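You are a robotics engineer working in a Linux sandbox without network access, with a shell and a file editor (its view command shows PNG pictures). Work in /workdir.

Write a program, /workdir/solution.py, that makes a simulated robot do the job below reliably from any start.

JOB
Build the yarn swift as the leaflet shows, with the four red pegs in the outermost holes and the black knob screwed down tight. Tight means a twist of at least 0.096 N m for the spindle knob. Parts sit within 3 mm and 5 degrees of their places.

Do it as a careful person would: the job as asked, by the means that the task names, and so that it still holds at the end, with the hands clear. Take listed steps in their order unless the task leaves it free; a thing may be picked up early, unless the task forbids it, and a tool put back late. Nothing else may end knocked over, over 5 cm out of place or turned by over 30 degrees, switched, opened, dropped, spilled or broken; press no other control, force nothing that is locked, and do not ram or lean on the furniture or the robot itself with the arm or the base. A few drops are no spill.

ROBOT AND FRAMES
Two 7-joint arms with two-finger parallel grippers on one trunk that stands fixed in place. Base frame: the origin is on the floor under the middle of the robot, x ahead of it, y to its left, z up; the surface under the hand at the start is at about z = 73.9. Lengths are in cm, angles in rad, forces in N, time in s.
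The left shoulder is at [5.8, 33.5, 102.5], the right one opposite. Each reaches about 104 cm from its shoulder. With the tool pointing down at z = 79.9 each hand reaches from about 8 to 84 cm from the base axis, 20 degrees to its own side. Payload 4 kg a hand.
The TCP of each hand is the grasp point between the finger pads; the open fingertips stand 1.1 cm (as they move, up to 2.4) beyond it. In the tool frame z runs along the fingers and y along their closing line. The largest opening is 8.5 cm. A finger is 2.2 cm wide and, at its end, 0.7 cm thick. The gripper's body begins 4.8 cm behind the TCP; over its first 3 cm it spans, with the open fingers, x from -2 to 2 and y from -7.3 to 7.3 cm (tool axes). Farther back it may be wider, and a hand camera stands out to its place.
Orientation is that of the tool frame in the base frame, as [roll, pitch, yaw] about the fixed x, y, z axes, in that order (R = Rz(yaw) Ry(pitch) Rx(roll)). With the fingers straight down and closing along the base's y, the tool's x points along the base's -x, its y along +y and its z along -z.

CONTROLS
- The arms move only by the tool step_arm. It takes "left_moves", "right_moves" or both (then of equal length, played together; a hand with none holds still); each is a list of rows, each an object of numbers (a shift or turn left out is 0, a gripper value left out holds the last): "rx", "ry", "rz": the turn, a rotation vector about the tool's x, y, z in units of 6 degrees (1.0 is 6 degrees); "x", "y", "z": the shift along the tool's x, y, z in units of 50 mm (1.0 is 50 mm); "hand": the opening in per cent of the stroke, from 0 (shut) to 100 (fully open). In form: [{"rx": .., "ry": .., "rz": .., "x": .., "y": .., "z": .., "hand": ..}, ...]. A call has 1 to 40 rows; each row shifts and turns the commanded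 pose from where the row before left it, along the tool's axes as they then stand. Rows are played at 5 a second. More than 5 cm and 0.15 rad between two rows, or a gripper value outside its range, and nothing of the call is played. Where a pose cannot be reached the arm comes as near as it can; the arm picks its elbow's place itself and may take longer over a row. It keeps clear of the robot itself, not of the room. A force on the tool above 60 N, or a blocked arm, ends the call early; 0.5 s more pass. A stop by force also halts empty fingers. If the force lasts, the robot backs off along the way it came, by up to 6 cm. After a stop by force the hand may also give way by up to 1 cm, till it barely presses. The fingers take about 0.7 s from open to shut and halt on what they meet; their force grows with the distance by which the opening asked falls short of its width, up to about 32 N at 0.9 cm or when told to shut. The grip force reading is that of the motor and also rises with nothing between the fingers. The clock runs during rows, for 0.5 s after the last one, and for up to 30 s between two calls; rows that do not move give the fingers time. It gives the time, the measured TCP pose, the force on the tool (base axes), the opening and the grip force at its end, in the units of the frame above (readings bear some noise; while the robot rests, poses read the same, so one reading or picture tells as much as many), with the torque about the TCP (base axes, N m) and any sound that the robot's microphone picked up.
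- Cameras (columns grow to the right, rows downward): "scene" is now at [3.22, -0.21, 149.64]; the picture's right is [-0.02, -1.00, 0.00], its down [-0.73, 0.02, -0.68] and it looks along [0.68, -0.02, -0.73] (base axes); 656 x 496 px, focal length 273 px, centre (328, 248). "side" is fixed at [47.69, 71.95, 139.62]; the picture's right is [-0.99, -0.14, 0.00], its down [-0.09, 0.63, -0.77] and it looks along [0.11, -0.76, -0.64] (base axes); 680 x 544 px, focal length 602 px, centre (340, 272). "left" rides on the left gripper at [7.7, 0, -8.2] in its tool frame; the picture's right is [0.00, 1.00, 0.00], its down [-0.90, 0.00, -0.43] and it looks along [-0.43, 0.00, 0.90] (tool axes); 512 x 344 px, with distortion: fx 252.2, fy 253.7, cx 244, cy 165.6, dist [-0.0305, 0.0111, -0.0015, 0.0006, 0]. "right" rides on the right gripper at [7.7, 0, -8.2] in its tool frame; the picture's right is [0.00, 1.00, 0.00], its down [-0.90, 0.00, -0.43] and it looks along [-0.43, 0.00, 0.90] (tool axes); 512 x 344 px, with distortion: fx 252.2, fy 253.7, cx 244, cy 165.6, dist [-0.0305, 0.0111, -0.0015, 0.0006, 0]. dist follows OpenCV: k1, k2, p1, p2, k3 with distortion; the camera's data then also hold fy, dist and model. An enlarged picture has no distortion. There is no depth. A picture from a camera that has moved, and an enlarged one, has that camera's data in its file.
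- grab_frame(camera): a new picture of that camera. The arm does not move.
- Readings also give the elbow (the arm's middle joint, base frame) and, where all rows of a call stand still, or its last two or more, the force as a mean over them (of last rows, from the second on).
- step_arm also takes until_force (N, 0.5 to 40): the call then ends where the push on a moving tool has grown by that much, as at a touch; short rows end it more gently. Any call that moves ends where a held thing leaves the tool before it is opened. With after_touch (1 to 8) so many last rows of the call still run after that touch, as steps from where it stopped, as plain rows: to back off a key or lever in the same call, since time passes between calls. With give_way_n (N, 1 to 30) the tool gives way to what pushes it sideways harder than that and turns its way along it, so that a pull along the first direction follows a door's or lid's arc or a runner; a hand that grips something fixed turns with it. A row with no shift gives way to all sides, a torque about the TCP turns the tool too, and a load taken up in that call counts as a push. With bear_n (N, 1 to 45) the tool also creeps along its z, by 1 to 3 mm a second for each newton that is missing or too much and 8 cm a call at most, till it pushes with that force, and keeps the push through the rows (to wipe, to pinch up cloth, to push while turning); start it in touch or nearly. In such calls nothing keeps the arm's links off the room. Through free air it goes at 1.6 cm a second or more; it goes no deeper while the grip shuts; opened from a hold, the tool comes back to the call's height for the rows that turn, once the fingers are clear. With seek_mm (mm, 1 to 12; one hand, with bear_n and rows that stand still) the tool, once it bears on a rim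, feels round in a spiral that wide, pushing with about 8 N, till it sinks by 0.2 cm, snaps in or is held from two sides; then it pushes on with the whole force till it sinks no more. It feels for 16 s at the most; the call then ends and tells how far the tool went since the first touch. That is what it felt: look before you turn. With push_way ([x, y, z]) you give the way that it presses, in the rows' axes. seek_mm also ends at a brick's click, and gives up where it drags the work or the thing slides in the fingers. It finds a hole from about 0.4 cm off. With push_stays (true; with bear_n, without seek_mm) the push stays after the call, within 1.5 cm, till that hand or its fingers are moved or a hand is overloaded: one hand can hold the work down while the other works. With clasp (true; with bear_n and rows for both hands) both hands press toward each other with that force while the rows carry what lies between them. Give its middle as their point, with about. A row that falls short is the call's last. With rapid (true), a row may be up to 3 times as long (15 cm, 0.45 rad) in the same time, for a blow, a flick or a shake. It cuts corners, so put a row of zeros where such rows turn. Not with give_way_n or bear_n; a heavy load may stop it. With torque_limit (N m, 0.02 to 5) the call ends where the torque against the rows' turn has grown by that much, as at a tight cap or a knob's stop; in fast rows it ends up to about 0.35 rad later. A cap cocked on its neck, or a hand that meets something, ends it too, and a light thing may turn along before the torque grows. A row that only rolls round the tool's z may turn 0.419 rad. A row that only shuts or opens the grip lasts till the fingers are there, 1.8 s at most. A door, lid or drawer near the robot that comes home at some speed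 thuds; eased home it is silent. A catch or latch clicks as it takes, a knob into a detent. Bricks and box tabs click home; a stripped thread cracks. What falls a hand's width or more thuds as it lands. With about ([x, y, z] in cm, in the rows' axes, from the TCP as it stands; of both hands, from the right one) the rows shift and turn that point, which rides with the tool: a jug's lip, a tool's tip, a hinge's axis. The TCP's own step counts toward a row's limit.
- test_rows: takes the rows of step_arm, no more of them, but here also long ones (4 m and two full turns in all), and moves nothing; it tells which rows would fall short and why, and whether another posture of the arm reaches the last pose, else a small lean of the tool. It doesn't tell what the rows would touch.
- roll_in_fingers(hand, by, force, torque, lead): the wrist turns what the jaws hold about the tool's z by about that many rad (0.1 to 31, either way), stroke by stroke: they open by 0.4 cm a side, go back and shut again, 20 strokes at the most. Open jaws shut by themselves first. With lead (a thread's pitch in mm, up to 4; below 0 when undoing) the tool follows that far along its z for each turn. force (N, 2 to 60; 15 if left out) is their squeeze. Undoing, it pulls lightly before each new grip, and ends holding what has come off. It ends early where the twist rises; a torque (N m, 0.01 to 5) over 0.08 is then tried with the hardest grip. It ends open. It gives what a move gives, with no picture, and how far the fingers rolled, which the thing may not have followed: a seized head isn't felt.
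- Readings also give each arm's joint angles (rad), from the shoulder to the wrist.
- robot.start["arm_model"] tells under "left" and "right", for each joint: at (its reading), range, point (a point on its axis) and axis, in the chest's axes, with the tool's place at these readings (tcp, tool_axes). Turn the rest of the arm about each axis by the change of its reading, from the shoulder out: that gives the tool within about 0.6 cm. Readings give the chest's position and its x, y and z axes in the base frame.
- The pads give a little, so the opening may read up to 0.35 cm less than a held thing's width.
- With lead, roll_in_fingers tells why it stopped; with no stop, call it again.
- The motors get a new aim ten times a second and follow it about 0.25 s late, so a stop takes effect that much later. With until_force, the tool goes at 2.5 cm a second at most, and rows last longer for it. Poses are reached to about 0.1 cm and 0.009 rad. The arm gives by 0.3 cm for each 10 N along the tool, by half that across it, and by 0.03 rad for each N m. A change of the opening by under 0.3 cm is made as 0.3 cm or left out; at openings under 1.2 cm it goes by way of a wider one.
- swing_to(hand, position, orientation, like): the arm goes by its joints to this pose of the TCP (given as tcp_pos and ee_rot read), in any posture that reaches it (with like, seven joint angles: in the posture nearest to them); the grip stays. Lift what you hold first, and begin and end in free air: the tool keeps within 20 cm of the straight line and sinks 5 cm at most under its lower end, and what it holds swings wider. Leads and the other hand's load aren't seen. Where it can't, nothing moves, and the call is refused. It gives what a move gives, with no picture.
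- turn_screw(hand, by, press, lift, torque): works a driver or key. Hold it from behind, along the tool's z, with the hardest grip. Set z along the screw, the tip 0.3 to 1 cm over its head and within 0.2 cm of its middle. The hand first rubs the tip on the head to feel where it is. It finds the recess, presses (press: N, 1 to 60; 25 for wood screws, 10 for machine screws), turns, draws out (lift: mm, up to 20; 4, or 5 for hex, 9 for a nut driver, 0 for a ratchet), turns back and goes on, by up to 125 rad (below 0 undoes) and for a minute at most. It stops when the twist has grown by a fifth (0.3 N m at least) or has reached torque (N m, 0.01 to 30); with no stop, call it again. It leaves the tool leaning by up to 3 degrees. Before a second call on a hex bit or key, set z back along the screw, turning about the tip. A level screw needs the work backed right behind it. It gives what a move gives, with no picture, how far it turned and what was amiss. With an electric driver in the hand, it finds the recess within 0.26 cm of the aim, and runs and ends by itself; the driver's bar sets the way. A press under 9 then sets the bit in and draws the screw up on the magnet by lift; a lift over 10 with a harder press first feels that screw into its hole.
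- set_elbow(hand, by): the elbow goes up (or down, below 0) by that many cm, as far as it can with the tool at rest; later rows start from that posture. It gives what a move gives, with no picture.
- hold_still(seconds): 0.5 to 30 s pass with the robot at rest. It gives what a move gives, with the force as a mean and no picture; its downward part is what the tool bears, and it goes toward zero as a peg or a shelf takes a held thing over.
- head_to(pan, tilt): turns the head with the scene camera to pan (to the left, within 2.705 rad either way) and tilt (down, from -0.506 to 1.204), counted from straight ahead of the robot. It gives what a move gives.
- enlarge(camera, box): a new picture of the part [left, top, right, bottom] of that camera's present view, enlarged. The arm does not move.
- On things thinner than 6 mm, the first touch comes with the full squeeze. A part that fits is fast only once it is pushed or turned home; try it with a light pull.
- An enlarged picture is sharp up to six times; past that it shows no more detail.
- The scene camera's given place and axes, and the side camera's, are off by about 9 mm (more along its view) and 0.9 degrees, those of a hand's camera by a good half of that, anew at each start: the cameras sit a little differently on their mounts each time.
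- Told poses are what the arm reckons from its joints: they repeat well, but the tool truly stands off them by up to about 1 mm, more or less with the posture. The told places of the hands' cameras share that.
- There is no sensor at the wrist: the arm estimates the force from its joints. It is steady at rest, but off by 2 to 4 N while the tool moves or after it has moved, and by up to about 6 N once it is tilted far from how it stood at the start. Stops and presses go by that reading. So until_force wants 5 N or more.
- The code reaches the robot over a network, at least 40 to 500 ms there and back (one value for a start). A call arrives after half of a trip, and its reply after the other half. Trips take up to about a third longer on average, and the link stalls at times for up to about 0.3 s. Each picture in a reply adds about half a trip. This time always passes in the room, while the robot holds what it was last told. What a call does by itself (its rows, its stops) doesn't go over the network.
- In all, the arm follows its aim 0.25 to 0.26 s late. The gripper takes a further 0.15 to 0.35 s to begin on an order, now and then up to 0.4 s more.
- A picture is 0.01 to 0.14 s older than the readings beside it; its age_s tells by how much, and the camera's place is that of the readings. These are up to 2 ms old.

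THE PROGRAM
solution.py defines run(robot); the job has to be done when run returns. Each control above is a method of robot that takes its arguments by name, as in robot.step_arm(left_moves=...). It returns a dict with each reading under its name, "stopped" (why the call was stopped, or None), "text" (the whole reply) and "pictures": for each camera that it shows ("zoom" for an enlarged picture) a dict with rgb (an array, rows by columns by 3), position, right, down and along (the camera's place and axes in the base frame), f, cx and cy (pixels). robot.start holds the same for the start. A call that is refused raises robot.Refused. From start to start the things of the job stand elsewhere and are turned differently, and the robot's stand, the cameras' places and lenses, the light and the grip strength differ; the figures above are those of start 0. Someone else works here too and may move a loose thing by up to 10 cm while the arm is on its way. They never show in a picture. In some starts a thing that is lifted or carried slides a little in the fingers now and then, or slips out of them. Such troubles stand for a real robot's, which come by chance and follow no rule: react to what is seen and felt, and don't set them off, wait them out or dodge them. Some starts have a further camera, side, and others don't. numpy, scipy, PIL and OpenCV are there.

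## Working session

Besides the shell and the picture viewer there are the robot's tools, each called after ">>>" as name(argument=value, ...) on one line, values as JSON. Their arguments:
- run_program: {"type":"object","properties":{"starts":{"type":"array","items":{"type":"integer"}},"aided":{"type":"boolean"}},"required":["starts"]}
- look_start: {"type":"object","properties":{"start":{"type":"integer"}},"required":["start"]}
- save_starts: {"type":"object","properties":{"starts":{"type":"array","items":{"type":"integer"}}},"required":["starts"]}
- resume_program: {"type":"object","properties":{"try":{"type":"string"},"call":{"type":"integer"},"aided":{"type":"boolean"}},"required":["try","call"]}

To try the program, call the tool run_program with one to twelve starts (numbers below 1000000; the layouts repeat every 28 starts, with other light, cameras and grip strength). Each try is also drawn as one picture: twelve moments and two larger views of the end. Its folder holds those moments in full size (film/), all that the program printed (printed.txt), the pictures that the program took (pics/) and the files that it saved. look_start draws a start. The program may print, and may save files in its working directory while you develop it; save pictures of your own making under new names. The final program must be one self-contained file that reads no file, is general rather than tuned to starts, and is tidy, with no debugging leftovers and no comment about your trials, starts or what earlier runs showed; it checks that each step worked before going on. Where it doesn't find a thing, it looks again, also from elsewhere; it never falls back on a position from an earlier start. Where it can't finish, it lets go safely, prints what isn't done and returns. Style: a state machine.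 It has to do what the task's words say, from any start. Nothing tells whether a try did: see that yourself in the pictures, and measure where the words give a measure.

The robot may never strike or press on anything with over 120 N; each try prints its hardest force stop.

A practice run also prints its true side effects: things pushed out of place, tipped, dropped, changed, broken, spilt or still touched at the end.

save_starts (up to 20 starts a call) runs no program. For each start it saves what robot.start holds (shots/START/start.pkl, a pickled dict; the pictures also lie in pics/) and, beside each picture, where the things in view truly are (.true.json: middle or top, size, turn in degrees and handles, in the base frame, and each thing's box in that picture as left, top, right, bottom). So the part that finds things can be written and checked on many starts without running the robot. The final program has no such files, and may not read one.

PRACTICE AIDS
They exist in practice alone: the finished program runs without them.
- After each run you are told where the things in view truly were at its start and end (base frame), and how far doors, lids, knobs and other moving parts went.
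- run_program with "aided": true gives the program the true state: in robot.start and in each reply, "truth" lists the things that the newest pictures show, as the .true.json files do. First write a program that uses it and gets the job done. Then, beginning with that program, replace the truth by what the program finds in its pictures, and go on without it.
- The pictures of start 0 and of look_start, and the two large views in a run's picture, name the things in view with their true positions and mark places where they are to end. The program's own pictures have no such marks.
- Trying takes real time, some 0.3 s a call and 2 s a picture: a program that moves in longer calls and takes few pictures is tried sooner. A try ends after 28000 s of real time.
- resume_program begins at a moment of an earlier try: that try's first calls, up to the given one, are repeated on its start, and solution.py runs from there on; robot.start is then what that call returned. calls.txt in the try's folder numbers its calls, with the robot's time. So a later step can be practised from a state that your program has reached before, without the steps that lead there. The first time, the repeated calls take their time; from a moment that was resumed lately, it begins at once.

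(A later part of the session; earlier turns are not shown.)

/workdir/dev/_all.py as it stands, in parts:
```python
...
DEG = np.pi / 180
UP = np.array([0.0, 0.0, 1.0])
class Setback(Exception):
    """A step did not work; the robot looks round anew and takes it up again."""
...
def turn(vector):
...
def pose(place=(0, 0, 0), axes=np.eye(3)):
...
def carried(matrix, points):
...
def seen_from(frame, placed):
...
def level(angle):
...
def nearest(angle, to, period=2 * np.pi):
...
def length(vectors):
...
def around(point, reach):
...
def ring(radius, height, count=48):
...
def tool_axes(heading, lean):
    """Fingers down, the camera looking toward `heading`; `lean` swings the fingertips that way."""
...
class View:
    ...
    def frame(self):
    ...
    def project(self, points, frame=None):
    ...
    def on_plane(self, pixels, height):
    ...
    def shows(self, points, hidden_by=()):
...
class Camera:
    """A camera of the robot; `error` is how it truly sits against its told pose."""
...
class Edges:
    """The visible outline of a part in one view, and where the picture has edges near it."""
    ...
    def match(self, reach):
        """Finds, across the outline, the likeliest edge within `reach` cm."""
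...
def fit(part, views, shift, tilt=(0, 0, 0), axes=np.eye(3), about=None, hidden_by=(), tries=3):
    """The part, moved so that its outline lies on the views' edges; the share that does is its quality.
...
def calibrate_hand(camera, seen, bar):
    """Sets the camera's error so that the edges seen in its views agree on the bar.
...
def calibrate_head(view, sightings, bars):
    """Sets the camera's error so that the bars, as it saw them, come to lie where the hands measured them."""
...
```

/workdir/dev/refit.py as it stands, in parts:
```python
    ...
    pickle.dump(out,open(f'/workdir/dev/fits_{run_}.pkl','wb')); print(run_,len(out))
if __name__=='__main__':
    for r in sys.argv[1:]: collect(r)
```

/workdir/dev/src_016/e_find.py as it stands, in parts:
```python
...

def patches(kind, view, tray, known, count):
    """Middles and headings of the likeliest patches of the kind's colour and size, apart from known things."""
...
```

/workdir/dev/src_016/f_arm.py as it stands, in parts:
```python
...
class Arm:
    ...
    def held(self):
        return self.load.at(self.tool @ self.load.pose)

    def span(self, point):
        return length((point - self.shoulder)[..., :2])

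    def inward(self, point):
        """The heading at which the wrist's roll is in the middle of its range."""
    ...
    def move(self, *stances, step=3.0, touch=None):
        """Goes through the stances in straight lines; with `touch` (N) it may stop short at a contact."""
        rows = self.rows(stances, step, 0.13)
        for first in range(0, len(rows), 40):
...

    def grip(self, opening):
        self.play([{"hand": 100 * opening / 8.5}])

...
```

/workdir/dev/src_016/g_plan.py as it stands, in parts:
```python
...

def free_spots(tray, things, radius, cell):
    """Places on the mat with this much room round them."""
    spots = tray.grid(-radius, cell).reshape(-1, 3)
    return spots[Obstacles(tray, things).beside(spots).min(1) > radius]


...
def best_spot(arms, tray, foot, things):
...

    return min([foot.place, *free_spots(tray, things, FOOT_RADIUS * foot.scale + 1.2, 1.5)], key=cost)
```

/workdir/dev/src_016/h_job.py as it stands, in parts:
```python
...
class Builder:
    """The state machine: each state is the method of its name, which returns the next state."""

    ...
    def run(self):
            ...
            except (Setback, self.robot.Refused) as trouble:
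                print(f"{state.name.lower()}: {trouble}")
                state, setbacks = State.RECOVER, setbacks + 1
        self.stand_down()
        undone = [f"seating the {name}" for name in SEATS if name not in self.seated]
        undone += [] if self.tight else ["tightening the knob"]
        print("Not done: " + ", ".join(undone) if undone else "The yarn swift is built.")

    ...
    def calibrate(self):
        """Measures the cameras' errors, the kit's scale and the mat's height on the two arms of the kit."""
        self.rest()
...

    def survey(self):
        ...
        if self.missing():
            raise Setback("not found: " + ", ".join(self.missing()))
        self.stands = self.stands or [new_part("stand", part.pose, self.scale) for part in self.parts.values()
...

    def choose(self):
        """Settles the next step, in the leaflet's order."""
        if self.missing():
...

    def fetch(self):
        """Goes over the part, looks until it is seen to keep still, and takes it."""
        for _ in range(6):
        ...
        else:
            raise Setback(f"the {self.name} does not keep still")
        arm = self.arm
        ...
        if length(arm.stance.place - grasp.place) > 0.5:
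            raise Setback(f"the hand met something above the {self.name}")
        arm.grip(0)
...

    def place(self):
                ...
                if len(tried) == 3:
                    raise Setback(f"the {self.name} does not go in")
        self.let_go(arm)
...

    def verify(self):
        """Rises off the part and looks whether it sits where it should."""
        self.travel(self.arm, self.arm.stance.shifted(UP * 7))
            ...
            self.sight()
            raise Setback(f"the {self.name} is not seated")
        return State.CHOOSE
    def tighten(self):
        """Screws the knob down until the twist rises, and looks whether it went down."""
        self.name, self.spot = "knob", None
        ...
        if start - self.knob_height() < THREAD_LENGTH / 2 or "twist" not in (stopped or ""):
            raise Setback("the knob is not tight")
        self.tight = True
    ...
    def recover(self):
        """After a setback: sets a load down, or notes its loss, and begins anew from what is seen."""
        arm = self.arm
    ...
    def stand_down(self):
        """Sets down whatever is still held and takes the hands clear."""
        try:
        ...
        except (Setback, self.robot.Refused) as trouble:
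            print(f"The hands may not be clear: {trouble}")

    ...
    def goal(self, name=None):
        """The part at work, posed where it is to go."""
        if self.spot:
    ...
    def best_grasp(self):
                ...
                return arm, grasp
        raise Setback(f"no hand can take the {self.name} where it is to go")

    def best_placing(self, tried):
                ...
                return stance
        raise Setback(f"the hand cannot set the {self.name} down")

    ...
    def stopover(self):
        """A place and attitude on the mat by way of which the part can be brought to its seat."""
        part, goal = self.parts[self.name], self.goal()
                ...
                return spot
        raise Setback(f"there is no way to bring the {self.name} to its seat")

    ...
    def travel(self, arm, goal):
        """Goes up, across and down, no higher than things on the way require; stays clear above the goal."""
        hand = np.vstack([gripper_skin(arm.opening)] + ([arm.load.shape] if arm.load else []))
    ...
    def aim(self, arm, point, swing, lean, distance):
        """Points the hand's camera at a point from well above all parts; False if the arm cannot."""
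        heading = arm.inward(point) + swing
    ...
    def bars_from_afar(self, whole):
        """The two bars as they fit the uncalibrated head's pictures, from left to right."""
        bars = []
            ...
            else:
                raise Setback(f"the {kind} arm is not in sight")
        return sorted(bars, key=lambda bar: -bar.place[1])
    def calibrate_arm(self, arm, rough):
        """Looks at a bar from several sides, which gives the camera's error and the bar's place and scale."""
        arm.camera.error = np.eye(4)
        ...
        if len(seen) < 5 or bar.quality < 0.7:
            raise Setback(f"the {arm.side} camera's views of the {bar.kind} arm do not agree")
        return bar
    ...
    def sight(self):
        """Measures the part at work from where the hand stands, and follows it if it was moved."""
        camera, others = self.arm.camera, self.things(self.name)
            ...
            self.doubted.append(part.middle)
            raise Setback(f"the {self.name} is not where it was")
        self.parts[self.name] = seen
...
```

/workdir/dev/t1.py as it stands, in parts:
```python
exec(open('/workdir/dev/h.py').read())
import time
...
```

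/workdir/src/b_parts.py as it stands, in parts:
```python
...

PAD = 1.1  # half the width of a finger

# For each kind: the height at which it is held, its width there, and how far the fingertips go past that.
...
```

View /workdir/dev/m.png

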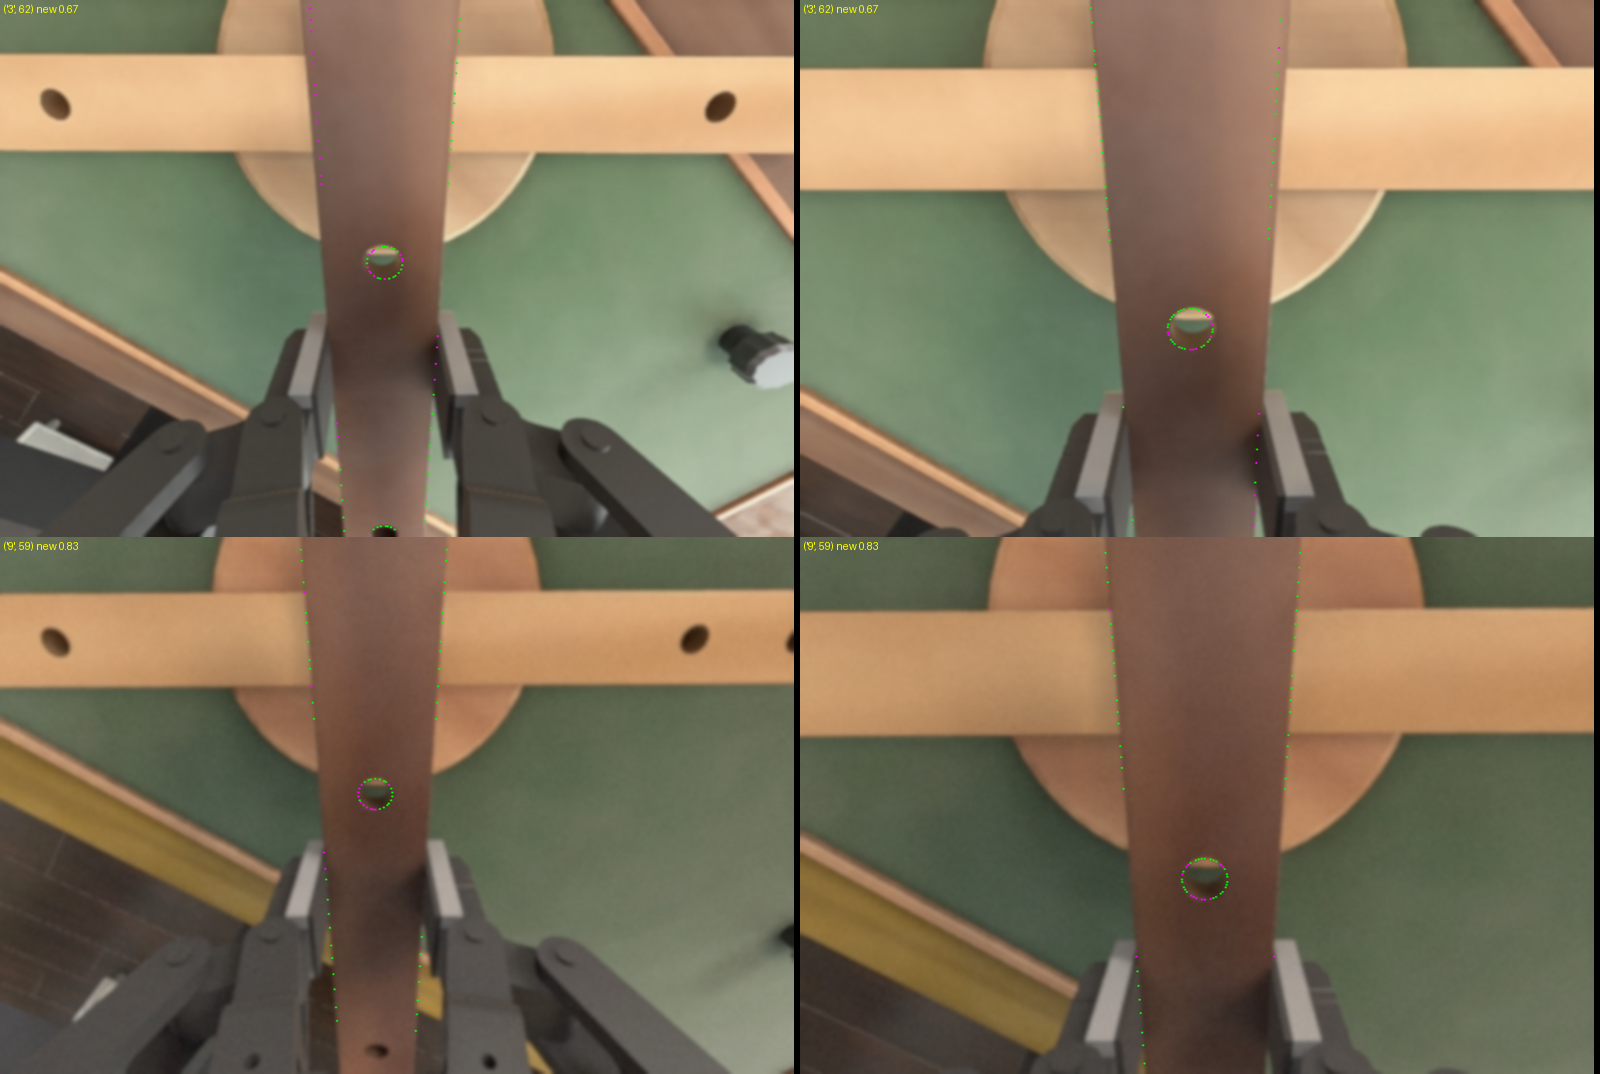

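```bash
cd /workdir && cat > src/h_scene.py <<'E'


# ---------------------------------------------------------------- the swift

class Seat(NamedTuple):
    """Where a part goes: on which part, where in that part's frame, and how far in from the first touch."""
    base: str
    place: tuple
    depth: float

    def mouth(self, base):
        return base.world(self.place + UP * self.depth)


def on_spindle(height, recess=0.0):
    return Seat("foot", (0, 0, height), SPINDLE_TOP - recess - height)


def in_hole(bar, side):
    return Seat(bar, (side * HOLE_PLACES[-1], 0, BAR_HEIGHT - TENON), TENON)


SEATS = {  # in the leaflet's order
    "collar": on_spindle(FOOT_HEIGHT),
    "pale": on_spindle(FOOT_HEIGHT + COLLAR_HEIGHT),
    "dark": on_spindle(FOOT_HEIGHT + COLLAR_HEIGHT, BAR_HEIGHT / 2),
    "knob": on_spindle(SPINDLE_TOP - 0.5),
    "peg 1": in_hole("pale", -1), "peg 2": in_hole("pale", 1),
    "peg 3": in_hole("dark", -1), "peg 4": in_hole("dark", 1),
}
THREAD_PITCH, THREAD_LENGTH = 0.125, 0.78


def kind_of(name):
    return name.split()[0]


class Scene:
    """What is known of the kit: where the loose parts were last seen, and what is put together."""

    def __init__(self, tray, scale=1.0, bars=()):
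        self.tray, self.scale = tray, scale
        self.loose = {bar.kind: Bar(bar.kind, bar.pose, scale) for bar in bars}
        self.seated, self.tight, self.cross_heading = [], False, 0.0
        self.stands = []  # the block that the pegs come in
        self.doubted = []  # places at which a close look found nothing

    def missing(self):
        return [name for name in ("foot", *self.waiting()) if name not in self.loose]

    def waiting(self):
        return [name for name in SEATS if name not in self.seated]

    def forget(self, name):
        self.loose.pop(name, None)
        self.seated = [other for other in self.seated if other != name]

    def part(self, name):
        return self.on_seat(name) if name in self.seated else self.loose[name]

    def on_seat(self, name):
        seat = SEATS[name]
        place = self.part(seat.base).world(seat.place - UP * THREAD_LENGTH * (name == "knob" and self.tight))
        heading = self.cross_heading + (name == "dark") * np.pi / 2
        return new_part(kind_of(name), pose(place, turn(UP * heading)), self.scale)

    def things(self, *but):
        names = [*self.loose, *(self.seated if "foot" in self.loose else ())]
        return [self.part(name) for name in names if name not in but] + self.stands

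    def obstacles(self, *but):
        return Obstacles(self.tray, self.things(*but))

    def spots(self, name, near):
        """The part as it might rest on free places of the mat, the nearest places first."""
        part, obstacles = new_part(kind_of(name), pose(), self.scale), self.obstacles(name)
        headings = {"peg": (0, 45, 90, 135), "pale": (90, 82, 98), "dark": (90, 82, 98)}.get(part.kind, (0,))
        ways = [way for heading in headings for way in attitudes(part.kind, self.tray.heading + heading * DEG)]
        ways = list({axes.tobytes(): (axes, height) for axes, height in ways}.values())
        places = free_spots(obstacles, *((2.5, 1.5) if isinstance(part, Bar) else (4.5, 3.0)))
        for place, (axes, height) in itertools.product(sorted(places, key=lambda place: length(place - near)), ways):
            spot = part.at(pose(place + (UP * height - axes[:, 2] * part.height / 2) * self.scale, axes))
            if obstacles.beside(spot.shape).min() > 1 and self.tray.margin(spot.shape).min() > 0.5:
                yield spot


class Watcher:
    """The free hand's camera, standing to one side, where it sees how high a part stands over its seat."""

    def __init__(self, camera, seat, base, hidden_by):
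        self.camera, self.seat, self.base, self.bias = camera, seat, base, np.zeros(3)
        views = [self.look(base.shape), self.look(around(self.mouth, 4))]
        tilt = np.array([1, 2, 1.5]) * DEG * isinstance(base, Bar)
        self.base = sure(fit(base, views, [0.4] * 3, tilt, base.pose[:3, :3], hidden_by=hidden_by))

    @property
    def mouth(self):
        return self.seat.mouth(self.base)

    def look(self, points):
        view = self.camera.look(points - self.bias)
        view.told = pose(self.bias) @ view.told
        return view

    def agree_on(self, base):
        """From now on sees the seat just where another camera has measured it."""
        shift = self.seat.mouth(base) - self.mouth
        self.base, self.bias = self.base.moved(shift), self.bias + shift

    def follow(self, arm, others):
        """Measures the arm's load, and a base that may tip; returns the way from the load to the seat's mouth."""
        view, held, hidden_by = self.look(around(self.mouth, 3)), arm.held, others + arm.camera.hidden_by
        if isinstance(self.base, Bar):
            self.base = sure(fit(self.base, [view], [0.03] * 3, np.array([0.3, 0.7, 0.2]) * DEG,
                                 self.base.pose[:3, :3], hidden_by=[held, *hidden_by], tries=1))
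        own_sight = tool_axes(arm.stance.heading, -tipping(arm.camera.told[:3, 3] - held.middle, arm.stance.heading))
        arm.held = sure(fit(held, [view], (0.12, 0.02, 0.3), np.array([0.3, 3, 0.3]) * DEG, own_sight,
                            hidden_by=[self.base, *hidden_by], tries=1))
        return self.mouth - arm.held.place
E
git mv 2>/dev/null; rm src/h_job.py; cat > src/i_job.py <<'E'


# ---------------------------------------------------------------- the job

MAT_HEIGHT = 74.5  # a first guess, until the hand cameras have measured it
KNOB_TORQUE = 0.15  # N m
MOST_MISSES, MOST_SETBACKS = 3, 12


class State(enum.Enum):
    CALIBRATE, SURVEY, CHOOSE, FETCH, SET_DOWN, LINE_UP, INSERT, VERIFY, TIGHTEN, RECOVER, END = range(11)


class Builder:
    """The state machine: each state is the method of its name, which returns the next state."""

    def __init__(self, robot):
        self.robot, self.head = robot, Camera(robot, "scene")
        self.arms = [Arm(robot, "left"), Arm(robot, "right")]
        self.scene, self.calibrated = Scene(None), False
        self.arm, self.name = self.arms[0], "foot"  # the hand at work and its part
        self.spot = None  # that part's goal on the mat, if it is not to go on its seat yet
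        self.watcher, self.misses = None, 0

    def run(self):
        state, setbacks = State.CALIBRATE, 0
        while state is not State.END and setbacks <= MOST_SETBACKS:
            try:
                state = getattr(self, state.name.lower())()
            except (Setback, self.robot.Refused) as trouble:
                print(f"{state.name.lower()}: {trouble}")
                state, setbacks = State.RECOVER, setbacks + 1
        self.stand_down()
        undone = [f"seating the {name}" for name in self.scene.waiting()]
        undone += [] if self.scene.tight else ["tightening the knob"]
        print("Not done: " + ", ".join(undone) if undone else "The yarn swift is built.")

    # ------------------------------------------------------------ states

    def calibrate(self):
        """Measures the cameras' errors, the kit's scale and the mat's height on the two arms of the kit."""
        self.rest()
        self.robot.head_to(pan=0.0, tilt=0.85)
        self.head.error = np.eye(4)
        whole = self.head.look()
        self.scene = Scene(Tray(whole, MAT_HEIGHT))
        rough = [bar.at(pose(whole.on_plane(whole.project(bar.place), MAT_HEIGHT), turn(UP * bar.heading)))
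                 for bar in self.bars_from_afar(whole)]
        bars = [self.calibrate_arm(arm, bar) for arm, bar in zip(self.arms, rough)]
        scale, height = np.mean([(bar.scale, bar.place[2]) for bar in bars], axis=0)
        self.scene.scale = scale
        self.rest()
        whole = self.head.look()
        calibrate_head(whole, self.bars_from_afar(whole), bars)
        self.scene, self.calibrated = Scene(Tray(whole, height), scale, bars), True
        return State.SURVEY

    def survey(self):
        """With the hands clear, looks whether all is as it was left, and searches for what is missing."""
        scene, tray = self.scene, self.scene.tray
        self.rest()
        whole = self.head.look()
        self.confirm("foot")
        self.look_for(["foot"], self.head, whole)
        if "foot" in scene.loose:
            if "pale" in scene.seated:
                self.find_cross(whole)
            for name in SEATS:
                self.confirm(name)
        self.look_for(scene.missing(), self.head, whole)
        across = tray.half[1] * level(tray.heading + np.pi / 2)
        for arm, side in itertools.product(self.arms, (0.15, 0.75)):
            if scene.missing() and self.aim(arm, tray.centre + arm.sign * side * across, 0, -25 * DEG, 38):
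                self.look_for(scene.missing(), arm.camera, arm.camera.look())
        if scene.missing():
            raise Setback("not found: " + ", ".join(scene.missing()))
        scene.stands = scene.stands or [new_part("stand", part.pose, scene.scale) for part in scene.loose.values()
                                        if part.kind == "peg" and part.upright]
        return State.CHOOSE

    def choose(self):
        """Settles the next step, in the leaflet's order."""
        scene, foot, self.spot = self.scene, self.scene.loose["foot"], None
        if not scene.seated:
            spot = best_spot(self.arms, scene.tray, foot, scene.things("foot"))
            if length(spot - foot.place) > 1:
                self.name, self.spot = "foot", foot.at(pose(spot))
                return State.FETCH
        if "knob" in scene.seated and not scene.tight:
            self.name = "knob"
            return State.TIGHTEN
        if not scene.waiting():
            return State.END
        self.name = scene.waiting()[0]
        if self.name == "pale":
            scene.cross_heading = best_cross(self.arms, scene.tray, foot.place, scene.scale, scene.things())[1]
        if kind_of(self.name) == "peg":
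            self.pair_peg_and_hole()
        if not self.transfers(self.name, self.goal()):
            self.spot = self.stopover()
        return State.FETCH

    def fetch(self):
        """Goes over the part, looks until it is seen to keep still, and takes it."""
        for _ in range(6):
            before = self.scene.loose[self.name]
            self.arm, grasp = self.best_grasp()
            self.arm.grip(opening_for(before))
            self.travel(self.arm, grasp.shifted(UP * 7))
            part = self.sight()
            heading = min(part.headings(), key=lambda heading: abs(nearest(heading - grasp.heading, 0)))
            if length(part.middle - before.middle) < 0.3 and abs(nearest(heading - grasp.heading, 0)) < 0.2:
                break
        else:
            raise Setback(f"the {self.name} does not keep still")
        arm = self.arm
        self.reach_for(self.planner(part).grasp(arm, heading, grasp.lean, self.goal()) or grasp)
        arm.grip(0)
        closing = arm.tool[:3, 1]
        arm.held = part.moved(closing * ((arm.stance.place - part.middle) @ closing))
        self.scene.forget(self.name)
        arm.check_load()
        self.misses = 0
        return State.SET_DOWN if self.spot else State.LINE_UP

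    def set_down(self):
        """Carries the load to its spot on the mat and lets go."""
        stance = self.best_placing()
        self.travel(self.arm, stance)
        self.arm.move(stance, step=0.5, touch=8)
        self.let_go()
        self.travel(self.arm, self.arm.stance.shifted(UP * 7))
        self.sight()
        return State.SURVEY

    def line_up(self):
        """Carries the load to its seat and, seen from above and from the side, holds it just over the mouth."""
        arm, seat, stance = self.arm, SEATS[self.name], self.best_placing()
        clear_of_hole = (1.3 * UP + 5 * level(stance.heading)) * (arm.load.kind == "peg")
        self.travel(arm, stance.shifted(UP * (seat.depth + 1.2) + clear_of_hole))
        self.watcher = self.post_watcher()
        self.watcher.agree_on(self.measure(self.watcher.base))
        for gap in (1.2, 0.6):
            goal = self.goal()
            stance = Planner.placing(arm, arm.load, goal.moved(self.watcher.mouth - goal.place), stance.heading)
            arm.move(stance.at_least(arm.stance.place[2]), stance.shifted(UP * gap), step=0.7)
            self.watcher.follow(arm, self.scene.things(seat.base))
        return State.INSERT

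    def insert(self):
        """Lowers the load in small steps for as long as it is seen to go in, then sets it home and lets go."""
        arm, seat, watcher = self.arm, SEATS[self.name], self.watcher
        depth = seat.depth * self.scene.scale
        watched = depth if arm.load.kind == "peg" else min(depth, 0.5)
        raised = watcher.base.pose[2, 0] * seat.place[0]  # a peg at its other end tips an arm up
        raised *= raised > 0.25
        way = watcher.mouth - arm.held.place
        lowered = way[2]
        for _ in range(20):
            if lowered > watched + raised - 0.05 or lowered - way[2] > raised + 0.17:
                break
            aside = way * (1, 1, 0) * (way[2] < 0.1)
            step = min(0.2, watched + raised - lowered) * (length(aside) < 0.05 or way[2] < -0.3)
            arm.move(arm.stance.shifted(0.7 * aside - UP * step))
            way = watcher.follow(arm, self.scene.things(seat.base))
            lowered = max(lowered + step, way[2] - 0.05)
        if way[2] < watched - 0.22:
            arm.move(arm.stance.shifted(UP * (lowered + 1.5)), step=0.1)
            self.misses += 1
            if self.misses >= MOST_MISSES:
                raise Setback(f"the {self.name} does not go in")
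            return State.LINE_UP
        home = arm.stance.shifted(UP * (watched - depth))
        for _ in range(3):
            if arm.stance.place[2] - home.place[2] > 0.15:
                arm.move(home, step=0.5, touch=8)
        self.let_go()
        return State.VERIFY

    def verify(self):
        """Rises off the part and looks whether it sits where it should."""
        self.travel(self.arm, self.arm.stance.shifted(UP * 8))
        if not self.height_over_seat() < 0.25:
            raise Setback(f"the {self.name} is not seated")
        self.scene.forget(self.name)
        self.scene.seated.append(self.name)
        return State.SURVEY

    def tighten(self):
        """Screws the knob down until the twist rises, and looks whether it went down."""
        scene = self.scene
        self.arm = arm = min(self.arms, key=lambda arm: arm.span(self.goal().place))

        def grasp():
            return self.planner(self.goal()).grasp(arm, arm.inward(self.goal().place), 0, self.goal())

        self.rest(but=arm)
        arm.grip(opening_for(self.goal()))
        self.travel(arm, grasp().shifted(UP * 5))
        scene.loose["foot"] = sure(settle(scene.loose["foot"], [arm.camera.look()], 0.4, scene.things("foot"), 0.1))
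        self.reach_for(grasp())
        for _ in range(5):
            stopped = arm.read(self.robot.roll_in_fingers(hand=arm.side, by=31, force=15, torque=KNOB_TORQUE,
                                                          lead=10 * THREAD_PITCH))["stopped"]
            if stopped:
                break
        self.travel(arm, grasp().shifted(UP * 8))
        height = self.height_over_seat()
        if not height < 0.25:
            scene.forget("knob")
        if not (height < -THREAD_LENGTH / 2 and "twist" in (stopped or "")):
            raise Setback("the knob is not tight")
        scene.tight = True
        return State.SURVEY

    def recover(self):
        """After a setback: sets a load down, or notes its loss, and begins anew from what is seen."""
        arm = self.arm
        arm.wait(1.5)
        self.rest(but=arm)
        if arm.load and arm.holds():
            self.spot = next(filter(self.placings, self.scene.spots(self.name, arm.held.place)), None)
            return State.SET_DOWN if self.spot else State.END
        if arm.load:
            over_seat = not self.spot and length((arm.held.place - self.goal().place)[:2]) < 1.5
            self.let_go()
            if over_seat:
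                return State.VERIFY
            self.scene.forget(self.name)
        return State.SURVEY if self.calibrated else State.CALIBRATE

    def stand_down(self):
        """Sets down whatever is still held and takes the hands clear."""
        arm = self.arm
        try:
            if arm.load and arm.holds():
                drop = (arm.held.shape[:, 2] - self.scene.obstacles().ground(arm.held.shape)).min()
                arm.move(arm.stance.shifted(-UP * max(drop, 0)), step=0.5, touch=8)
            if arm.load:
                self.let_go()
            self.rest()
        except (Setback, self.robot.Refused) as trouble:
            print(f"The hands may not be clear: {trouble}")

    # ------------------------------------------------------------ choosing

    def goal(self):
        """The part at work, posed where it is to go."""
        return self.spot or self.scene.on_seat(self.name)

    def planner(self, part):
        return Planner(self.scene.obstacles(self.name), part)

    def transfers(self, name, goal):
        return Planner(self.scene.obstacles(name), self.scene.loose[name]).transfers(self.arms, goal)

    def placings(self, goal):
        return self.planner(goal).placings(self.arm, self.arm.load, goal, self.arm.stance.heading)

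    def best_grasp(self):
        for _, arm, grasp, placing in self.transfers(self.name, self.goal())[:8]:
            self.rest(but=arm)
            if arm.can_pass(grasp.shifted(UP * 7), grasp, placing.shifted(UP * 6), placing):
                return arm, grasp
        raise Setback(f"no hand can take the {self.name} where it is to go")

    def best_placing(self):
        for _, stance in self.placings(self.goal())[:8]:
            if self.arm.can_pass(stance.shifted(UP * 6), stance):
                return stance
        raise Setback(f"the hand cannot set the {self.name} down")

    def pair_peg_and_hole(self):
        """Takes the farther hole of an arm first, so that no peg is reached over, and the easiest peg for it."""
        scene, loose, waiting = self.scene, self.scene.loose, self.scene.waiting()
        arm = min(self.arms, key=lambda arm: arm.span(loose[self.name].place))
        holes = [name for name in waiting if SEATS[name].base == SEATS[self.name].base]
        self.name = max(holes, key=lambda name: arm.span(scene.on_seat(name).place))
        costs = {name: [way[0] for way in self.transfers(name, self.goal())] + [np.inf] for name in waiting}
        peg = min(waiting, key=lambda name: costs[name][0])
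        loose[self.name], loose[peg] = loose[peg], loose[self.name]

    def stopover(self):
        """A place and attitude on the mat by way of which the part can be brought to its seat."""
        part, goal = self.scene.loose[self.name], self.goal()
        if self.transfers(self.name, part):
            for spot in itertools.islice(self.scene.spots(self.name, (part.place + goal.place) / 2), 150):
                if self.planner(spot).transfers(self.arms, goal) and self.transfers(self.name, spot):
                    return spot
        raise Setback(f"there is no way to bring the {self.name} to its seat")

    # ------------------------------------------------------------ moving

    def travel(self, arm, goal):
        """Goes up, across and down, no higher than things on the way require; stays clear above the goal."""
        hand = np.vstack([gripper_skin(arm.opening)] + ([arm.load.shape] if arm.load else []))
        margin, obstacles = 1.2 if isinstance(arm.load, Turned) else 2.2, self.scene.obstacles()

        def clear_height(stance):
            rise = obstacles.rise(carried(stance.tool, hand), margin)
            return stance.place[2] + rise if rise else 0

        height = max(map(clear_height, [arm.stance, *arm.stance.way_to(goal, 1.5, 0.07)]))
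        for stance in (arm.stance.at_least(height), goal.at_least(height), goal.at_least(clear_height(goal))):
            if length(np.subtract(stance.tool, arm.tool)).max() > 0.1:
                arm.move(stance, step=2.5 if arm.load else 4.0)

    def reach_for(self, grasp):
        arm = self.arm
        arm.move(grasp.at_least(arm.stance.place[2] - 1), grasp, step=0.5, touch=12)
        if length(arm.stance.place - grasp.place) > 0.5:
            raise Setback(f"the hand met something above the {self.name}")

    def let_go(self):
        self.scene.loose[self.name], self.arm.load = self.arm.held, None
        self.arm.grip(opening_for(self.scene.loose[self.name]) - 0.4)

    def rest(self, but=None):
        mat = self.scene.tray.centre[2] if self.scene.tray else MAT_HEIGHT
        for arm in self.arms:
            if arm is not but and length(arm.stance.place - arm.rest.place) > 3:
                arm.move(arm.stance.at_least(mat + 19))
                arm.move(arm.rest, step=4.0)

    def aim(self, arm, point, swing, lean, distance):
        """Points the hand's camera at a point from well above all parts; False if the arm cannot."""
        heading, height = arm.inward(point) + swing, self.scene.tray.centre[2] + (19 if self.calibrated else 13)
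        place = point - tool_axes(heading, lean) @ carried(arm.mount, UP * distance)
        stance = arm.standing(place, heading, lean).at_least(height)
        self.rest(but=arm)
        if not (arm.reaches(stance, 0) and arm.can_pass(stance)):
            return False
        arm.move(stance, step=4.0)
        return True

    def post_watcher(self):
        """Sends the free hand to where it sees the seat from the side, across the line of the other's sight."""
        arm, seat, scene = self.arm, SEATS[self.name], self.scene
        free, base = self.arms[arm is self.arms[0]], scene.part(seat.base)
        stances = lookouts(free, seat.mouth(base), arm.stance.heading, scene.tray, scene.things(self.name))
        stance = next(filter(free.can_pass, stances[:12]), None)
        if not stance:
            raise Setback(f"the {free.side} hand finds no place to watch from")
        free.grip(WIDE_OPEN)
        self.travel(free, stance)
        hidden_by = scene.things(seat.base) + arm.camera.hidden_by + ([arm.held] if arm.load else [])
        return Watcher(free.camera, seat, base, hidden_by)

    # ------------------------------------------------------------ looking

    def bars_from_afar(self, whole):
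        """The two bars as they fit the uncalibrated head's pictures, from left to right."""
        bars = []
        for kind in ("pale", "dark"):
            for middle, heading in patches(kind, whole, self.scene.tray, [], 3):
                bar = Bar(kind, pose(middle - UP * PATCHES[kind][2], turn(UP * heading)), self.scene.scale)
                view = self.head.look(bar.shape)
                bar = fit_whole_bar(bar, view, (0.7, 0.7, 2.5), view.frame[:3, :3])
                if bar.quality > SURE:
                    bars.append(bar)
                    break
            else:
                raise Setback(f"the {kind} arm is not in sight")
        return sorted(bars, key=lambda bar: -bar.place[1])

    def calibrate_arm(self, arm, rough):
        """Looks at a bar from several sides, which gives the camera's error and the bar's place and scale."""
        arm.camera.error = np.eye(4)
        self.aim(arm, rough.middle, nearest(rough.heading + np.pi / 2 - arm.inward(rough.middle), 0, np.pi),
                 -20 * DEG, 38)
        view = arm.camera.look()
        first = sure(fit_whole_bar(rough, view, (0.8, 1.5, 1.3), rough.pose[:3, :3]))
        seen = [Edges(first, view, ()).match(0.06)]
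        bar = first = first.at(pose(first.place, turn(UP * first.heading)))
        end = min(Bar.holes[[1, 4]], key=lambda hole: abs(arm.span(bar.world(hole)) - 45))
        for point, swing, lean in ((end, 0, -35), (end, -100, 0), (end, 0, 12), (end, 100, 0), (end * 0, 0, -15)):
            if self.aim(arm, bar.world(point), swing * DEG, lean * DEG, 23):
                view = arm.camera.look(around(bar.world(point), 5))
                sighting = fit(bar, [view], (0.8, 0.8, 1), np.array([0.7, 0.7, 1.5]) * DEG, about=bar.world(point))
                if sighting.quality > SURE:
                    seen.append(Edges(sighting, view, ()).match(0.06))
                    bar = calibrate_hand(arm.camera, seen, first)
        if len(seen) < 5 or bar.quality < 0.7:
            raise Setback(f"the {arm.side} camera's views of the {bar.kind} arm do not agree")
        return bar

    def confirm(self, name):
        """Looks with the head at a loose part or a seated peg, and forgets it if it is plainly not there."""
        scene = self.scene
        if name in scene.loose or name in scene.seated and kind_of(name) == "peg":
            part, others = scene.part(name), scene.things(name)
            view = self.head.look(part.shape)
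            seen = settle(part, [view], 0.5, others, 0.5 if name in scene.seated else 0.2)
            if seen.quality < SURE and view.shows(part.shape, others).mean() > 0.4:
                scene.forget(name)
            elif seen.quality > SURE and name in scene.loose and length(seen.middle - part.middle) > 0.6:
                scene.loose[name] = seen

    def find_cross(self, whole):
        """Looks with the head how the arms have turned on the spindle."""
        scene = self.scene
        view = self.head.look(scene.part("pale").world(ring(BAR_LENGTH / 2, BAR_HEIGHT)))
        hints = [nearest(heading, scene.cross_heading, np.pi) for _, heading in patches("pale", whole, scene.tray, [], 2)]
        for scene.cross_heading in (scene.cross_heading, *hints):
            pale = scene.part("pale")
            seen = fit(pale, [view], [0.25] * 3, np.array([0.5, 1, 3]) * DEG, pale.pose[:3, :3],
                       hidden_by=scene.things("pale"))
            if seen.quality > SURE:
                break
        scene.cross_heading = nearest(sure(seen).heading, scene.cross_heading)

    def look_for(self, names, camera, whole):
        scene = self.scene
        for name in names:
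            if name in scene.missing():
                part = search(camera, whole, kind_of(name), scene.tray, scene.scale, scene.things(), scene.doubted)
                scene.loose.update({name: part} if part else {})

    def sight(self):
        """Measures the part at work from where the hand stands, and follows it if it was moved."""
        scene, camera = self.scene, self.arm.camera
        part = scene.loose.pop(self.name)
        views = [camera.look(), camera.look(np.vstack([part.world(part.focus), around(part.middle, 3)]))]
        seen = settle(part, views, 0.6, scene.things(), 0.5)
        if seen.quality < SURE:
            seen = search(camera, views[0], part.kind, scene.tray, scene.scale, scene.things())
        if not seen:
            scene.doubted.append(part.middle)
            raise Setback(f"the {self.name} is not where it was")
        scene.loose[self.name] = seen
        return seen

    def measure(self, base):
        """Measures the load and, in the same pictures, the base that it is to go on; returns the base."""
        arm, held, seat = self.arm, self.arm.held, SEATS[self.name]
        others = self.scene.things(seat.base)
        views = [arm.camera.look(), arm.camera.look(np.vstack([held.world(held.focus), around(seat.mouth(base), 2)]))]
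        tipped = 1 if held.kind in ("collar", "knob") else 4
        for play in (1, 3):
            seen = fit(held, views, (0.25 * play, 0.1, 0.3 * play), np.array([0.5, tipped * play, 0.7]) * DEG,
                       arm.tool[:3, :3], arm.stance.place, others)
            if seen.quality > SURE:
                break
        arm.held = sure(seen)
        tilt = np.array([0.3, 0.3, 1]) * DEG * isinstance(base, Bar)
        return sure(fit(base, views, (0.4, 0.4, 0.15), tilt, about=seat.mouth(base), hidden_by=[seen, *others]))

    def height_over_seat(self):
        """How far over its seat the part at work is seen to stand from the side; infinite if it is not there."""
        watcher, seat, goal = self.post_watcher(), SEATS[self.name], self.goal()
        goal = goal.at(watcher.base.pose @ seen_from(self.scene.part(seat.base).pose, goal.pose))
        view = watcher.look(np.vstack([goal.world(goal.focus), around(goal.place, 3)]))
        seen = settle(goal, [view], 0.3, [watcher.base, *self.scene.things(self.name, seat.base)], 0.5)
        miss = seen.place - goal.place
        return miss[2] if seen.quality > SURE and length(miss[:2]) < 0.4 else np.inf


def run(robot):
    Builder(robot).run()
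E
python3 - <<'E'
import re
def sub(p,a,b):
    s=open(p).read(); assert a in s,(p,a); open(p,'w').write(s.replace(a,b))
f='/workdir/src/f_arm.py'
sub(f,'''        return self.load.at(self.tool @ self.load.pose)
''','''        return self.load.at(self.tool @ self.load.pose)

    @held.setter
    def held(self, part):
        self.load = part.at(seen_from(self.tool, part.pose))
''')
sub(f,'''"""Goes through the stances in straight lines; with `touch` (N) it may stop short at a contact."""
        rows = self.rows(stances, step, 0.13)''','''"""Goes through the stances and comes to rest; with `touch` (N) it may stop short at a contact."""
        rows = self.rows(stances, step, 0.13) + [{"z": 0.0}] * 3''')
sub(f,'''        self.play([{"hand": 100 * opening / 8.5}])''','''        if abs(self.opening - opening) > 0.3:
            self.play([{"hand": 100 * opening / WIDE_OPEN}])''')
sub('/workdir/src/b_parts.py','''PAD = 1.1  # half the width of a finger
''','''WIDE_OPEN = 8.5
PAD = 1.1  # half the width of a finger
''')
f='/workdir/src/e_find.py'
sub(f,'''def patches(''','''def sure(part):
    if part.quality < SURE:
        raise Setback(f"the {part.kind} is not seen clearly")
    return part


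def patches(''')
f='/workdir/src/g_plan.py'
sub(f,'''def free_spots(tray, things, radius, cell):
    """Places on the mat with this much room round them."""
    spots = tray.grid(-radius, cell).reshape(-1, 3)
    return spots[Obstacles(tray, things).beside(spots).min(1) > radius]
''','''def lookouts(arm, point, across, tray, things):
    """Stances from which the arm's camera sees a point from low down, best at right angles to `across`."""
    lean, slope = 25 * DEG, 0.32
    obstacles, hand, sights = Obstacles(tray, things), gripper_skin(WIDE_OPEN), point + ring(1.5, 1.0, 12)
    found = []
    for heading, distance in itertools.product(np.arange(36) * 10 * DEG, (38, 46, 54, 62)):
        eye = point + distance * (slope * UP - level(heading))
        stance = arm.standing(eye - tool_axes(heading, lean) @ arm.mount[:3, 3], heading, lean)
        on_own_side = arm.sign * (eye - point)[1] > 12
        if on_own_side and arm.reaches(stance, 4) and obstacles.room(carried(stance.tool, hand)) > 3.5:
            hidden = np.any([thing.hides(eye, sights) for thing in things], axis=0).mean()
            found.append((4 * np.cos(heading - across) ** 2 + distance / 20 + 10 * hidden, stance))
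    return [stance for _, stance in sorted(found, key=lambda entry: entry[0])]


def free_spots(obstacles, radius, cell):
    """Places on the mat with this much room round them."""
    spots = obstacles.tray.grid(-radius, cell).reshape(-1, 3)
    return spots[obstacles.beside(spots).min(1) > radius]
''')
sub(f,'''    return min([foot.place, *free_spots(tray, things, FOOT_RADIUS * foot.scale + 1.2, 1.5)], key=cost)''','''    return min([foot.place, *free_spots(Obstacles(tray, things), FOOT_RADIUS * foot.scale + 1.2, 1.5)], key=cost)''')
E
cat > dev/p1.py <<'E'
"""planner dry run on the true layouts"""
exec(open('/workdir/dev/h.py').read())
class Fake:
    Refused=KeyError
    def __init__(s,n): s.start=pickle.load(open(f'/workdir/shots/{n}/start.pkl','rb'))
def world(n):
    B=Builder(Fake(n)); e=shot_truth(n); s=tscale([e]); B.calibrated=True
    T=Tray.__new__(Tray); S=B.scene=Scene(T,s)
    for k in('foot','collar','pale','dark','knob'): S.loose[k]=tpart(tr(e,k)[0],k,s)
    for i,t in enumerate(tr(e,'peg')): S.loose[f'peg {i+1}']=tpart(t,'peg',s)
    f=tr(e,'foot')[0]; T.heading=(f['yaw']+90)*DEG; T.centre=S.loose['foot'].place-6*level(T.heading); T.half=np.array([14.85,40.1])*s
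    S.stands=[new_part('stand',p.pose,s) for p in S.loose.values() if p.kind=='peg']
    for a in B.arms: a.stance=a.rest
    return B
def uv(B,p): return ((p-B.scene.tray.centre)@turn(UP*B.scene.tray.heading))[:2].round(0).astype(int).tolist()
def dry(B,tag,upto=None):
    t0=time.time(); out=[]; S=B.scene
    for _ in range(14):
        st=B.choose()
        if st is State.TIGHTEN: S.tight=True; out.append('screw %.0f'%min(a.span(S.loose['foot'].place) for a in B.arms)); continue
        if st is not State.FETCH or (upto and B.name.startswith(upto)): break
        c,arm,g,p=B.transfers(B.name,B.goal())[0]
        w=''
        if not B.spot:
            seat=SEATS[B.name]; m=seat.mouth(S.part(seat.base)); L=lookouts(B.arms[arm is B.arms[0]],m,p.heading,S.tray,S.things(B.name))
            w=' W%.0f/%.0f/%d'%(nearest(L[0].heading-p.heading-np.pi/2,0,np.pi)/DEG,length((L[0].place-m)[:2]),len(L)) if L else ' WNONE'
        out.append('%s%s %s%.0f/%.0f c%.1f'%(B.name.replace(' ',''),uv(B,B.spot.place) if B.spot else '',arm.side[0],g.lean/DEG,p.lean/DEG,c)+w)
        if B.spot: S.loose[B.name]=B.goal()
        else: S.forget(B.name); S.seated.append(B.name)
    if tag is not None: print(tag,' | '.join(out),'%.1fs'%(time.time()-t0))
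if __name__=='__main__' and sys.argv[0].endswith('p1.py'):
  for n in [int(x) for x in sys.argv[1:]] or range(20):
    try: dry(world(n),n)
    except Setback as x: print(n,'FAIL',x)
E
python3 dev/p1.py
```

```text
0 foot[-1, 12] l-8/-8 c1.1 | collar r-8/-8 c3.2 W-0/28/20 | pale l-8/-8 c3.9 W-5/52/16 | dark l0/0 c3.4 W-15/28/16 | knob r-8/-8 c1.1 W-10/28/20 | screw 59 | peg1 l-15/-15 c1.1 W10/28/17 | peg2 l-15/-15 c0.8 W0/28/15 | peg3 l-15/-15 c1.1 W-30/36/7 | peg4 l-15/-15 c1.0 W20/36/27 9.5s
1 foot[0, 15] r0/0 c0.9 | collar r0/0 c2.5 W0/28/18 | pale l0/0 c2.0 W-5/28/18 | dark r0/0 c4.3 W65/28/18 | knob r-8/-8 c1.1 W0/28/18 | screw 64 | peg2 l-22/-22 c1.4 W0/28/7 | peg1 l-15/-15 c1.0 W20/28/26 | peg3 l-22/-22 c1.4 W0/28/18 | peg4 l-15/-15 c0.9 W0/28/13 8.1s
2 foot[-2, 15] r0/0 c0.9 | collar r0/0 c2.4 W-10/28/20 | pale r-8/-8 c3.3 W-5/28/20 | dark r0/0 c4.5 W55/28/20 | knob r0/0 c0.8 W-10/28/20 | screw 62 | peg2 l-22/-22 c1.4 W20/28/12 | peg1 r-15/-15 c0.9 W30/28/30 | peg3 r-22/-22 c1.3 W-20/28/12 | peg4 l-15/-15 c0.9 W-10/28/14 10.7s
3 collar r0/0 c2.5 W0/28/18 | pale l0/0 c2.1 W20/44/18 | dark r0/0 c3.4 W-10/28/18 | knob r0/0 c0.8 W0/28/18 | screw 65 | peg1 l-34/-34 c2.9 W0/28/17 | peg2 l-15/-15 c0.9 W0/28/18 | peg3 l-22/-22 c1.3 W-30/36/5 | peg4 l-15/-15 c0.9 W20/36/28 8.8s
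4 foot[-2, 12] r0/0 c0.9 | collar r0/0 c2.5 W-10/28/21 | pale l0/0 c1.6 W-5/52/22 | dark r0/0 c3.6 W-5/28/21 | knob r0/0 c0.8 W-10/28/21 | screw 59 | peg1 r-15/-15 c1.1 W-20/36/15 | peg2 l-15/-15 c1.0 W0/28/20 | peg3 l-15/-15 c1.1 W20/36/9 | peg4 l-15/-15 c1.1 W0/52/31 12.2s
5 foot[-1, 12] r0/0 c1.0 | collar r0/0 c2.3 W-10/28/23 | pale l0/0 c1.9 W-5/52/19 | dark r0/0 c3.8 W-5/28/22 | knob r0/0 c0.8 W-10/28/23 | screw 59 | peg1 l-15/-15 c1.0 W10/28/19 | peg2 l-15/-15 c0.8 W0/28/17 | peg3 l-15/-15 c1.1 W20/36/7 | peg4 l-15/-15 c1.0 W30/28/28 10.3s
6 collar l-8/-8 c3.1 W20/28/14 | pale l0/0 c2.2 W35/28/14 | dark l0/0 c3.7 W-35/28/14 | knob l-15/-15 c1.9 W20/28/14 | screw 57 | peg1 l-15/-15 c1.2 W0/28/13 | peg2 l-15/-15 c0.7 W0/28/19 | peg3 l-15/-15 c1.1 W-40/36/4 | peg4 l-15/-15 c0.9 W20/28/25 9.4s
7 collar r0/0 c2.5 W0/28/16 | pale l0/0 c1.9 W25/28/18 | dark r0/0 c3.2 W-15/28/17 | knob r0/0 c0.8 W-10/28/16 | screw 67 | peg1 l-34/-34 c3.1 W0/28/15 | peg2 l-15/-15 c1.0 W0/28/19 | peg3 l-22/-22 c1.4 W-30/36/5 | peg4 l-15/-15 c1.0 W20/28/27 8.0s
8 collar r0/0 c2.6 W0/28/18 | pale l0/0 c1.6 W20/28/20 | dark r0/0 c3.4 W-20/28/18 | knob r0/0 c0.8 W0/28/18 | screw 63 | peg1 r-22/-22 c1.5 W-20/36/10 | peg2 l-15/-15 c1.1 W0/28/23 | peg3 l-15/-15 c1.2 W20/36/8 | peg4 l-15/-15 c1.1 W20/28/28 9.9s
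9 foot[-1, 12] l-8/-8 c1.0 | collar r-28/-28 c6.9 W0/28/21 | pale l0/0 c2.3 W-15/52/9 | dark l0/0 c3.5 W-35/28/9 | knob l-22/-22 c3.2 W20/36/9 | screw 61 | peg1 l-15/-15 c1.2 W10/28/10 | peg2 l-15/-15 c0.7 W-10/28/12 | peg3 l-15/-15 c1.2 W-30/44/2 | peg4 l-15/-15 c0.9 W0/28/22 7.5s
10 foot[-2, 12] r-8/-8 c1.3 | collar r-8/-8 c2.9 W-10/28/20 | pale l0/0 c2.0 W45/28/16 | dark r0/0 c3.4 W-5/28/20 | knob r-8/-8 c1.1 W-10/28/20 | screw 63 | peg1 l-22/-22 c1.6 W-0/28/16 | peg2 l-15/-15 c0.9 W0/28/16 | peg3 l-22/-22 c1.6 W-30/36/7 | peg4 l-15/-15 c1.1 W20/28/24 7.5s
11 collar r0/0 c2.6 W0/28/19 | pale l0/0 c1.6 W15/36/19 | dark r0/0 c3.5 W-15/36/19 | knob r0/0 c0.8 W-10/28/19 | screw 66 | peg1 r-22/-22 c1.5 W-20/28/9 | peg2 l-15/-15 c1.0 W0/28/21 | peg3 l-15/-15 c1.1 W10/36/7 | peg4 l-15/-15 c1.1 W20/28/25 9.4s
12 foot[-1, 12] l-8/-8 c1.0 | collar r-34/-34 c8.7 W0/28/19 | pale l0/0 c2.1 W40/28/10 | dark l-8/-8 c4.0 W-40/28/10 | knob l-22/-22 c3.2 W20/28/10 | screw 62 | peg1 l-22/-22 c1.4 W0/28/10 | peg2 l-15/-15 c0.7 W-10/28/12 | peg3 l-22/-22 c1.5 W-50/52/1 | peg4 l-15/-15 c0.9 W0/28/21 6.6s
13 foot[-2, 12] l-8/-8 c1.0 | collar l-28/-28 c6.5 W20/28/9 | pale l0/0 c2.1 W-25/44/9 | dark l0/0 c3.7 W-45/28/9 | knob l-28/-28 c4.7 W20/28/9 | screw 59 | peg1 l-15/-15 c1.1 W10/28/8 | peg2 l-15/-15 c0.6 W-10/28/12 | peg3 l-15/-15 c1.1 W10/44/2 | peg4 l-15/-15 c0.8 W0/28/21 7.5s
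14 collar r-8/-8 c3.2 W0/28/20 | pale l0/0 c1.8 W30/28/16 | dark r0/0 c3.5 W-10/28/20 | knob r-8/-8 c1.1 W-0/28/20 | screw 64 | peg1 l-28/-28 c2.1 W0/28/14 | peg2 l-15/-15 c0.8 W0/28/19 | peg3 l-15/-15 c1.1 W10/36/7 | peg4 l-15/-15 c1.0 W10/28/25 8.8s
15 collar r-28/-28 c6.9 W-0/28/18 | pale l0/0 c1.9 W15/36/11 | dark l0/0 c3.7 W-55/28/11 | knob l-28/-28 c4.7 W20/28/11 | screw 66 | peg1 l-34/-34 c3.0 W-10/28/7 | peg2 l-15/-15 c0.8 W0/28/16 | peg3 l-15/-15 c1.2 W10/44/3 | peg4 l-15/-15 c1.0 W10/28/19 7.3s
16 collar r-15/-15 c4.0 W-0/28/21 | pale l0/0 c1.8 W25/28/13 | dark l0/0 c4.0 W-45/28/14 | knob l-15/-15 c1.9 W10/28/13 | screw 59 | peg1 l-22/-22 c1.4 W0/28/10 | peg2 l-15/-15 c0.7 W0/28/19 | peg3 l-15/-15 c1.1 W10/36/3 | peg4 l-15/-15 c0.8 W10/28/22 8.7s
17 collar l-15/-15 c3.9 W10/28/10 | pale l0/0 c1.9 W25/28/10 | dark l0/0 c3.6 W-55/28/10 | knob l-28/-28 c4.7 W20/28/10 | screw 65 | peg1 l-28/-28 c2.2 W-10/28/6 | peg2 l-15/-15 c0.8 W0/28/16 | peg3 l-15/-15 c1.2 W10/44/3 | peg4 l-15/-15 c1.0 W10/28/18 7.4s
18 collar l-22/-22 c5.2 W10/28/11 | pale l0/0 c1.8 W15/36/11 | dark l0/0 c3.7 W-55/28/12 | knob r-28/-28 c4.8 W0/28/17 | screw 67 | peg1 l-34/-34 c3.0 W-10/28/8 | peg2 l-15/-15 c0.8 W0/28/16 | peg3 l-15/-15 c1.1 W10/44/3 | peg4 l-15/-15 c0.9 W10/28/20 6.5s
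19 foot[-1, 12] l-8/-8 c1.1 | collar r-22/-22 c4.8 W0/28/20 | pale l0/0 c1.9 W40/28/14 | dark l0/0 c3.6 W-30/28/14 | knob l-8/-8 c1.2 W30/28/14 | screw 58 | peg1 l-15/-15 c1.1 W10/28/11 | peg2 l-15/-15 c0.7 W0/28/17 | peg3 l-15/-15 c1.1 W-50/36/4 | peg4 l-15/-15 c0.9 W20/28/25 8.2s
```

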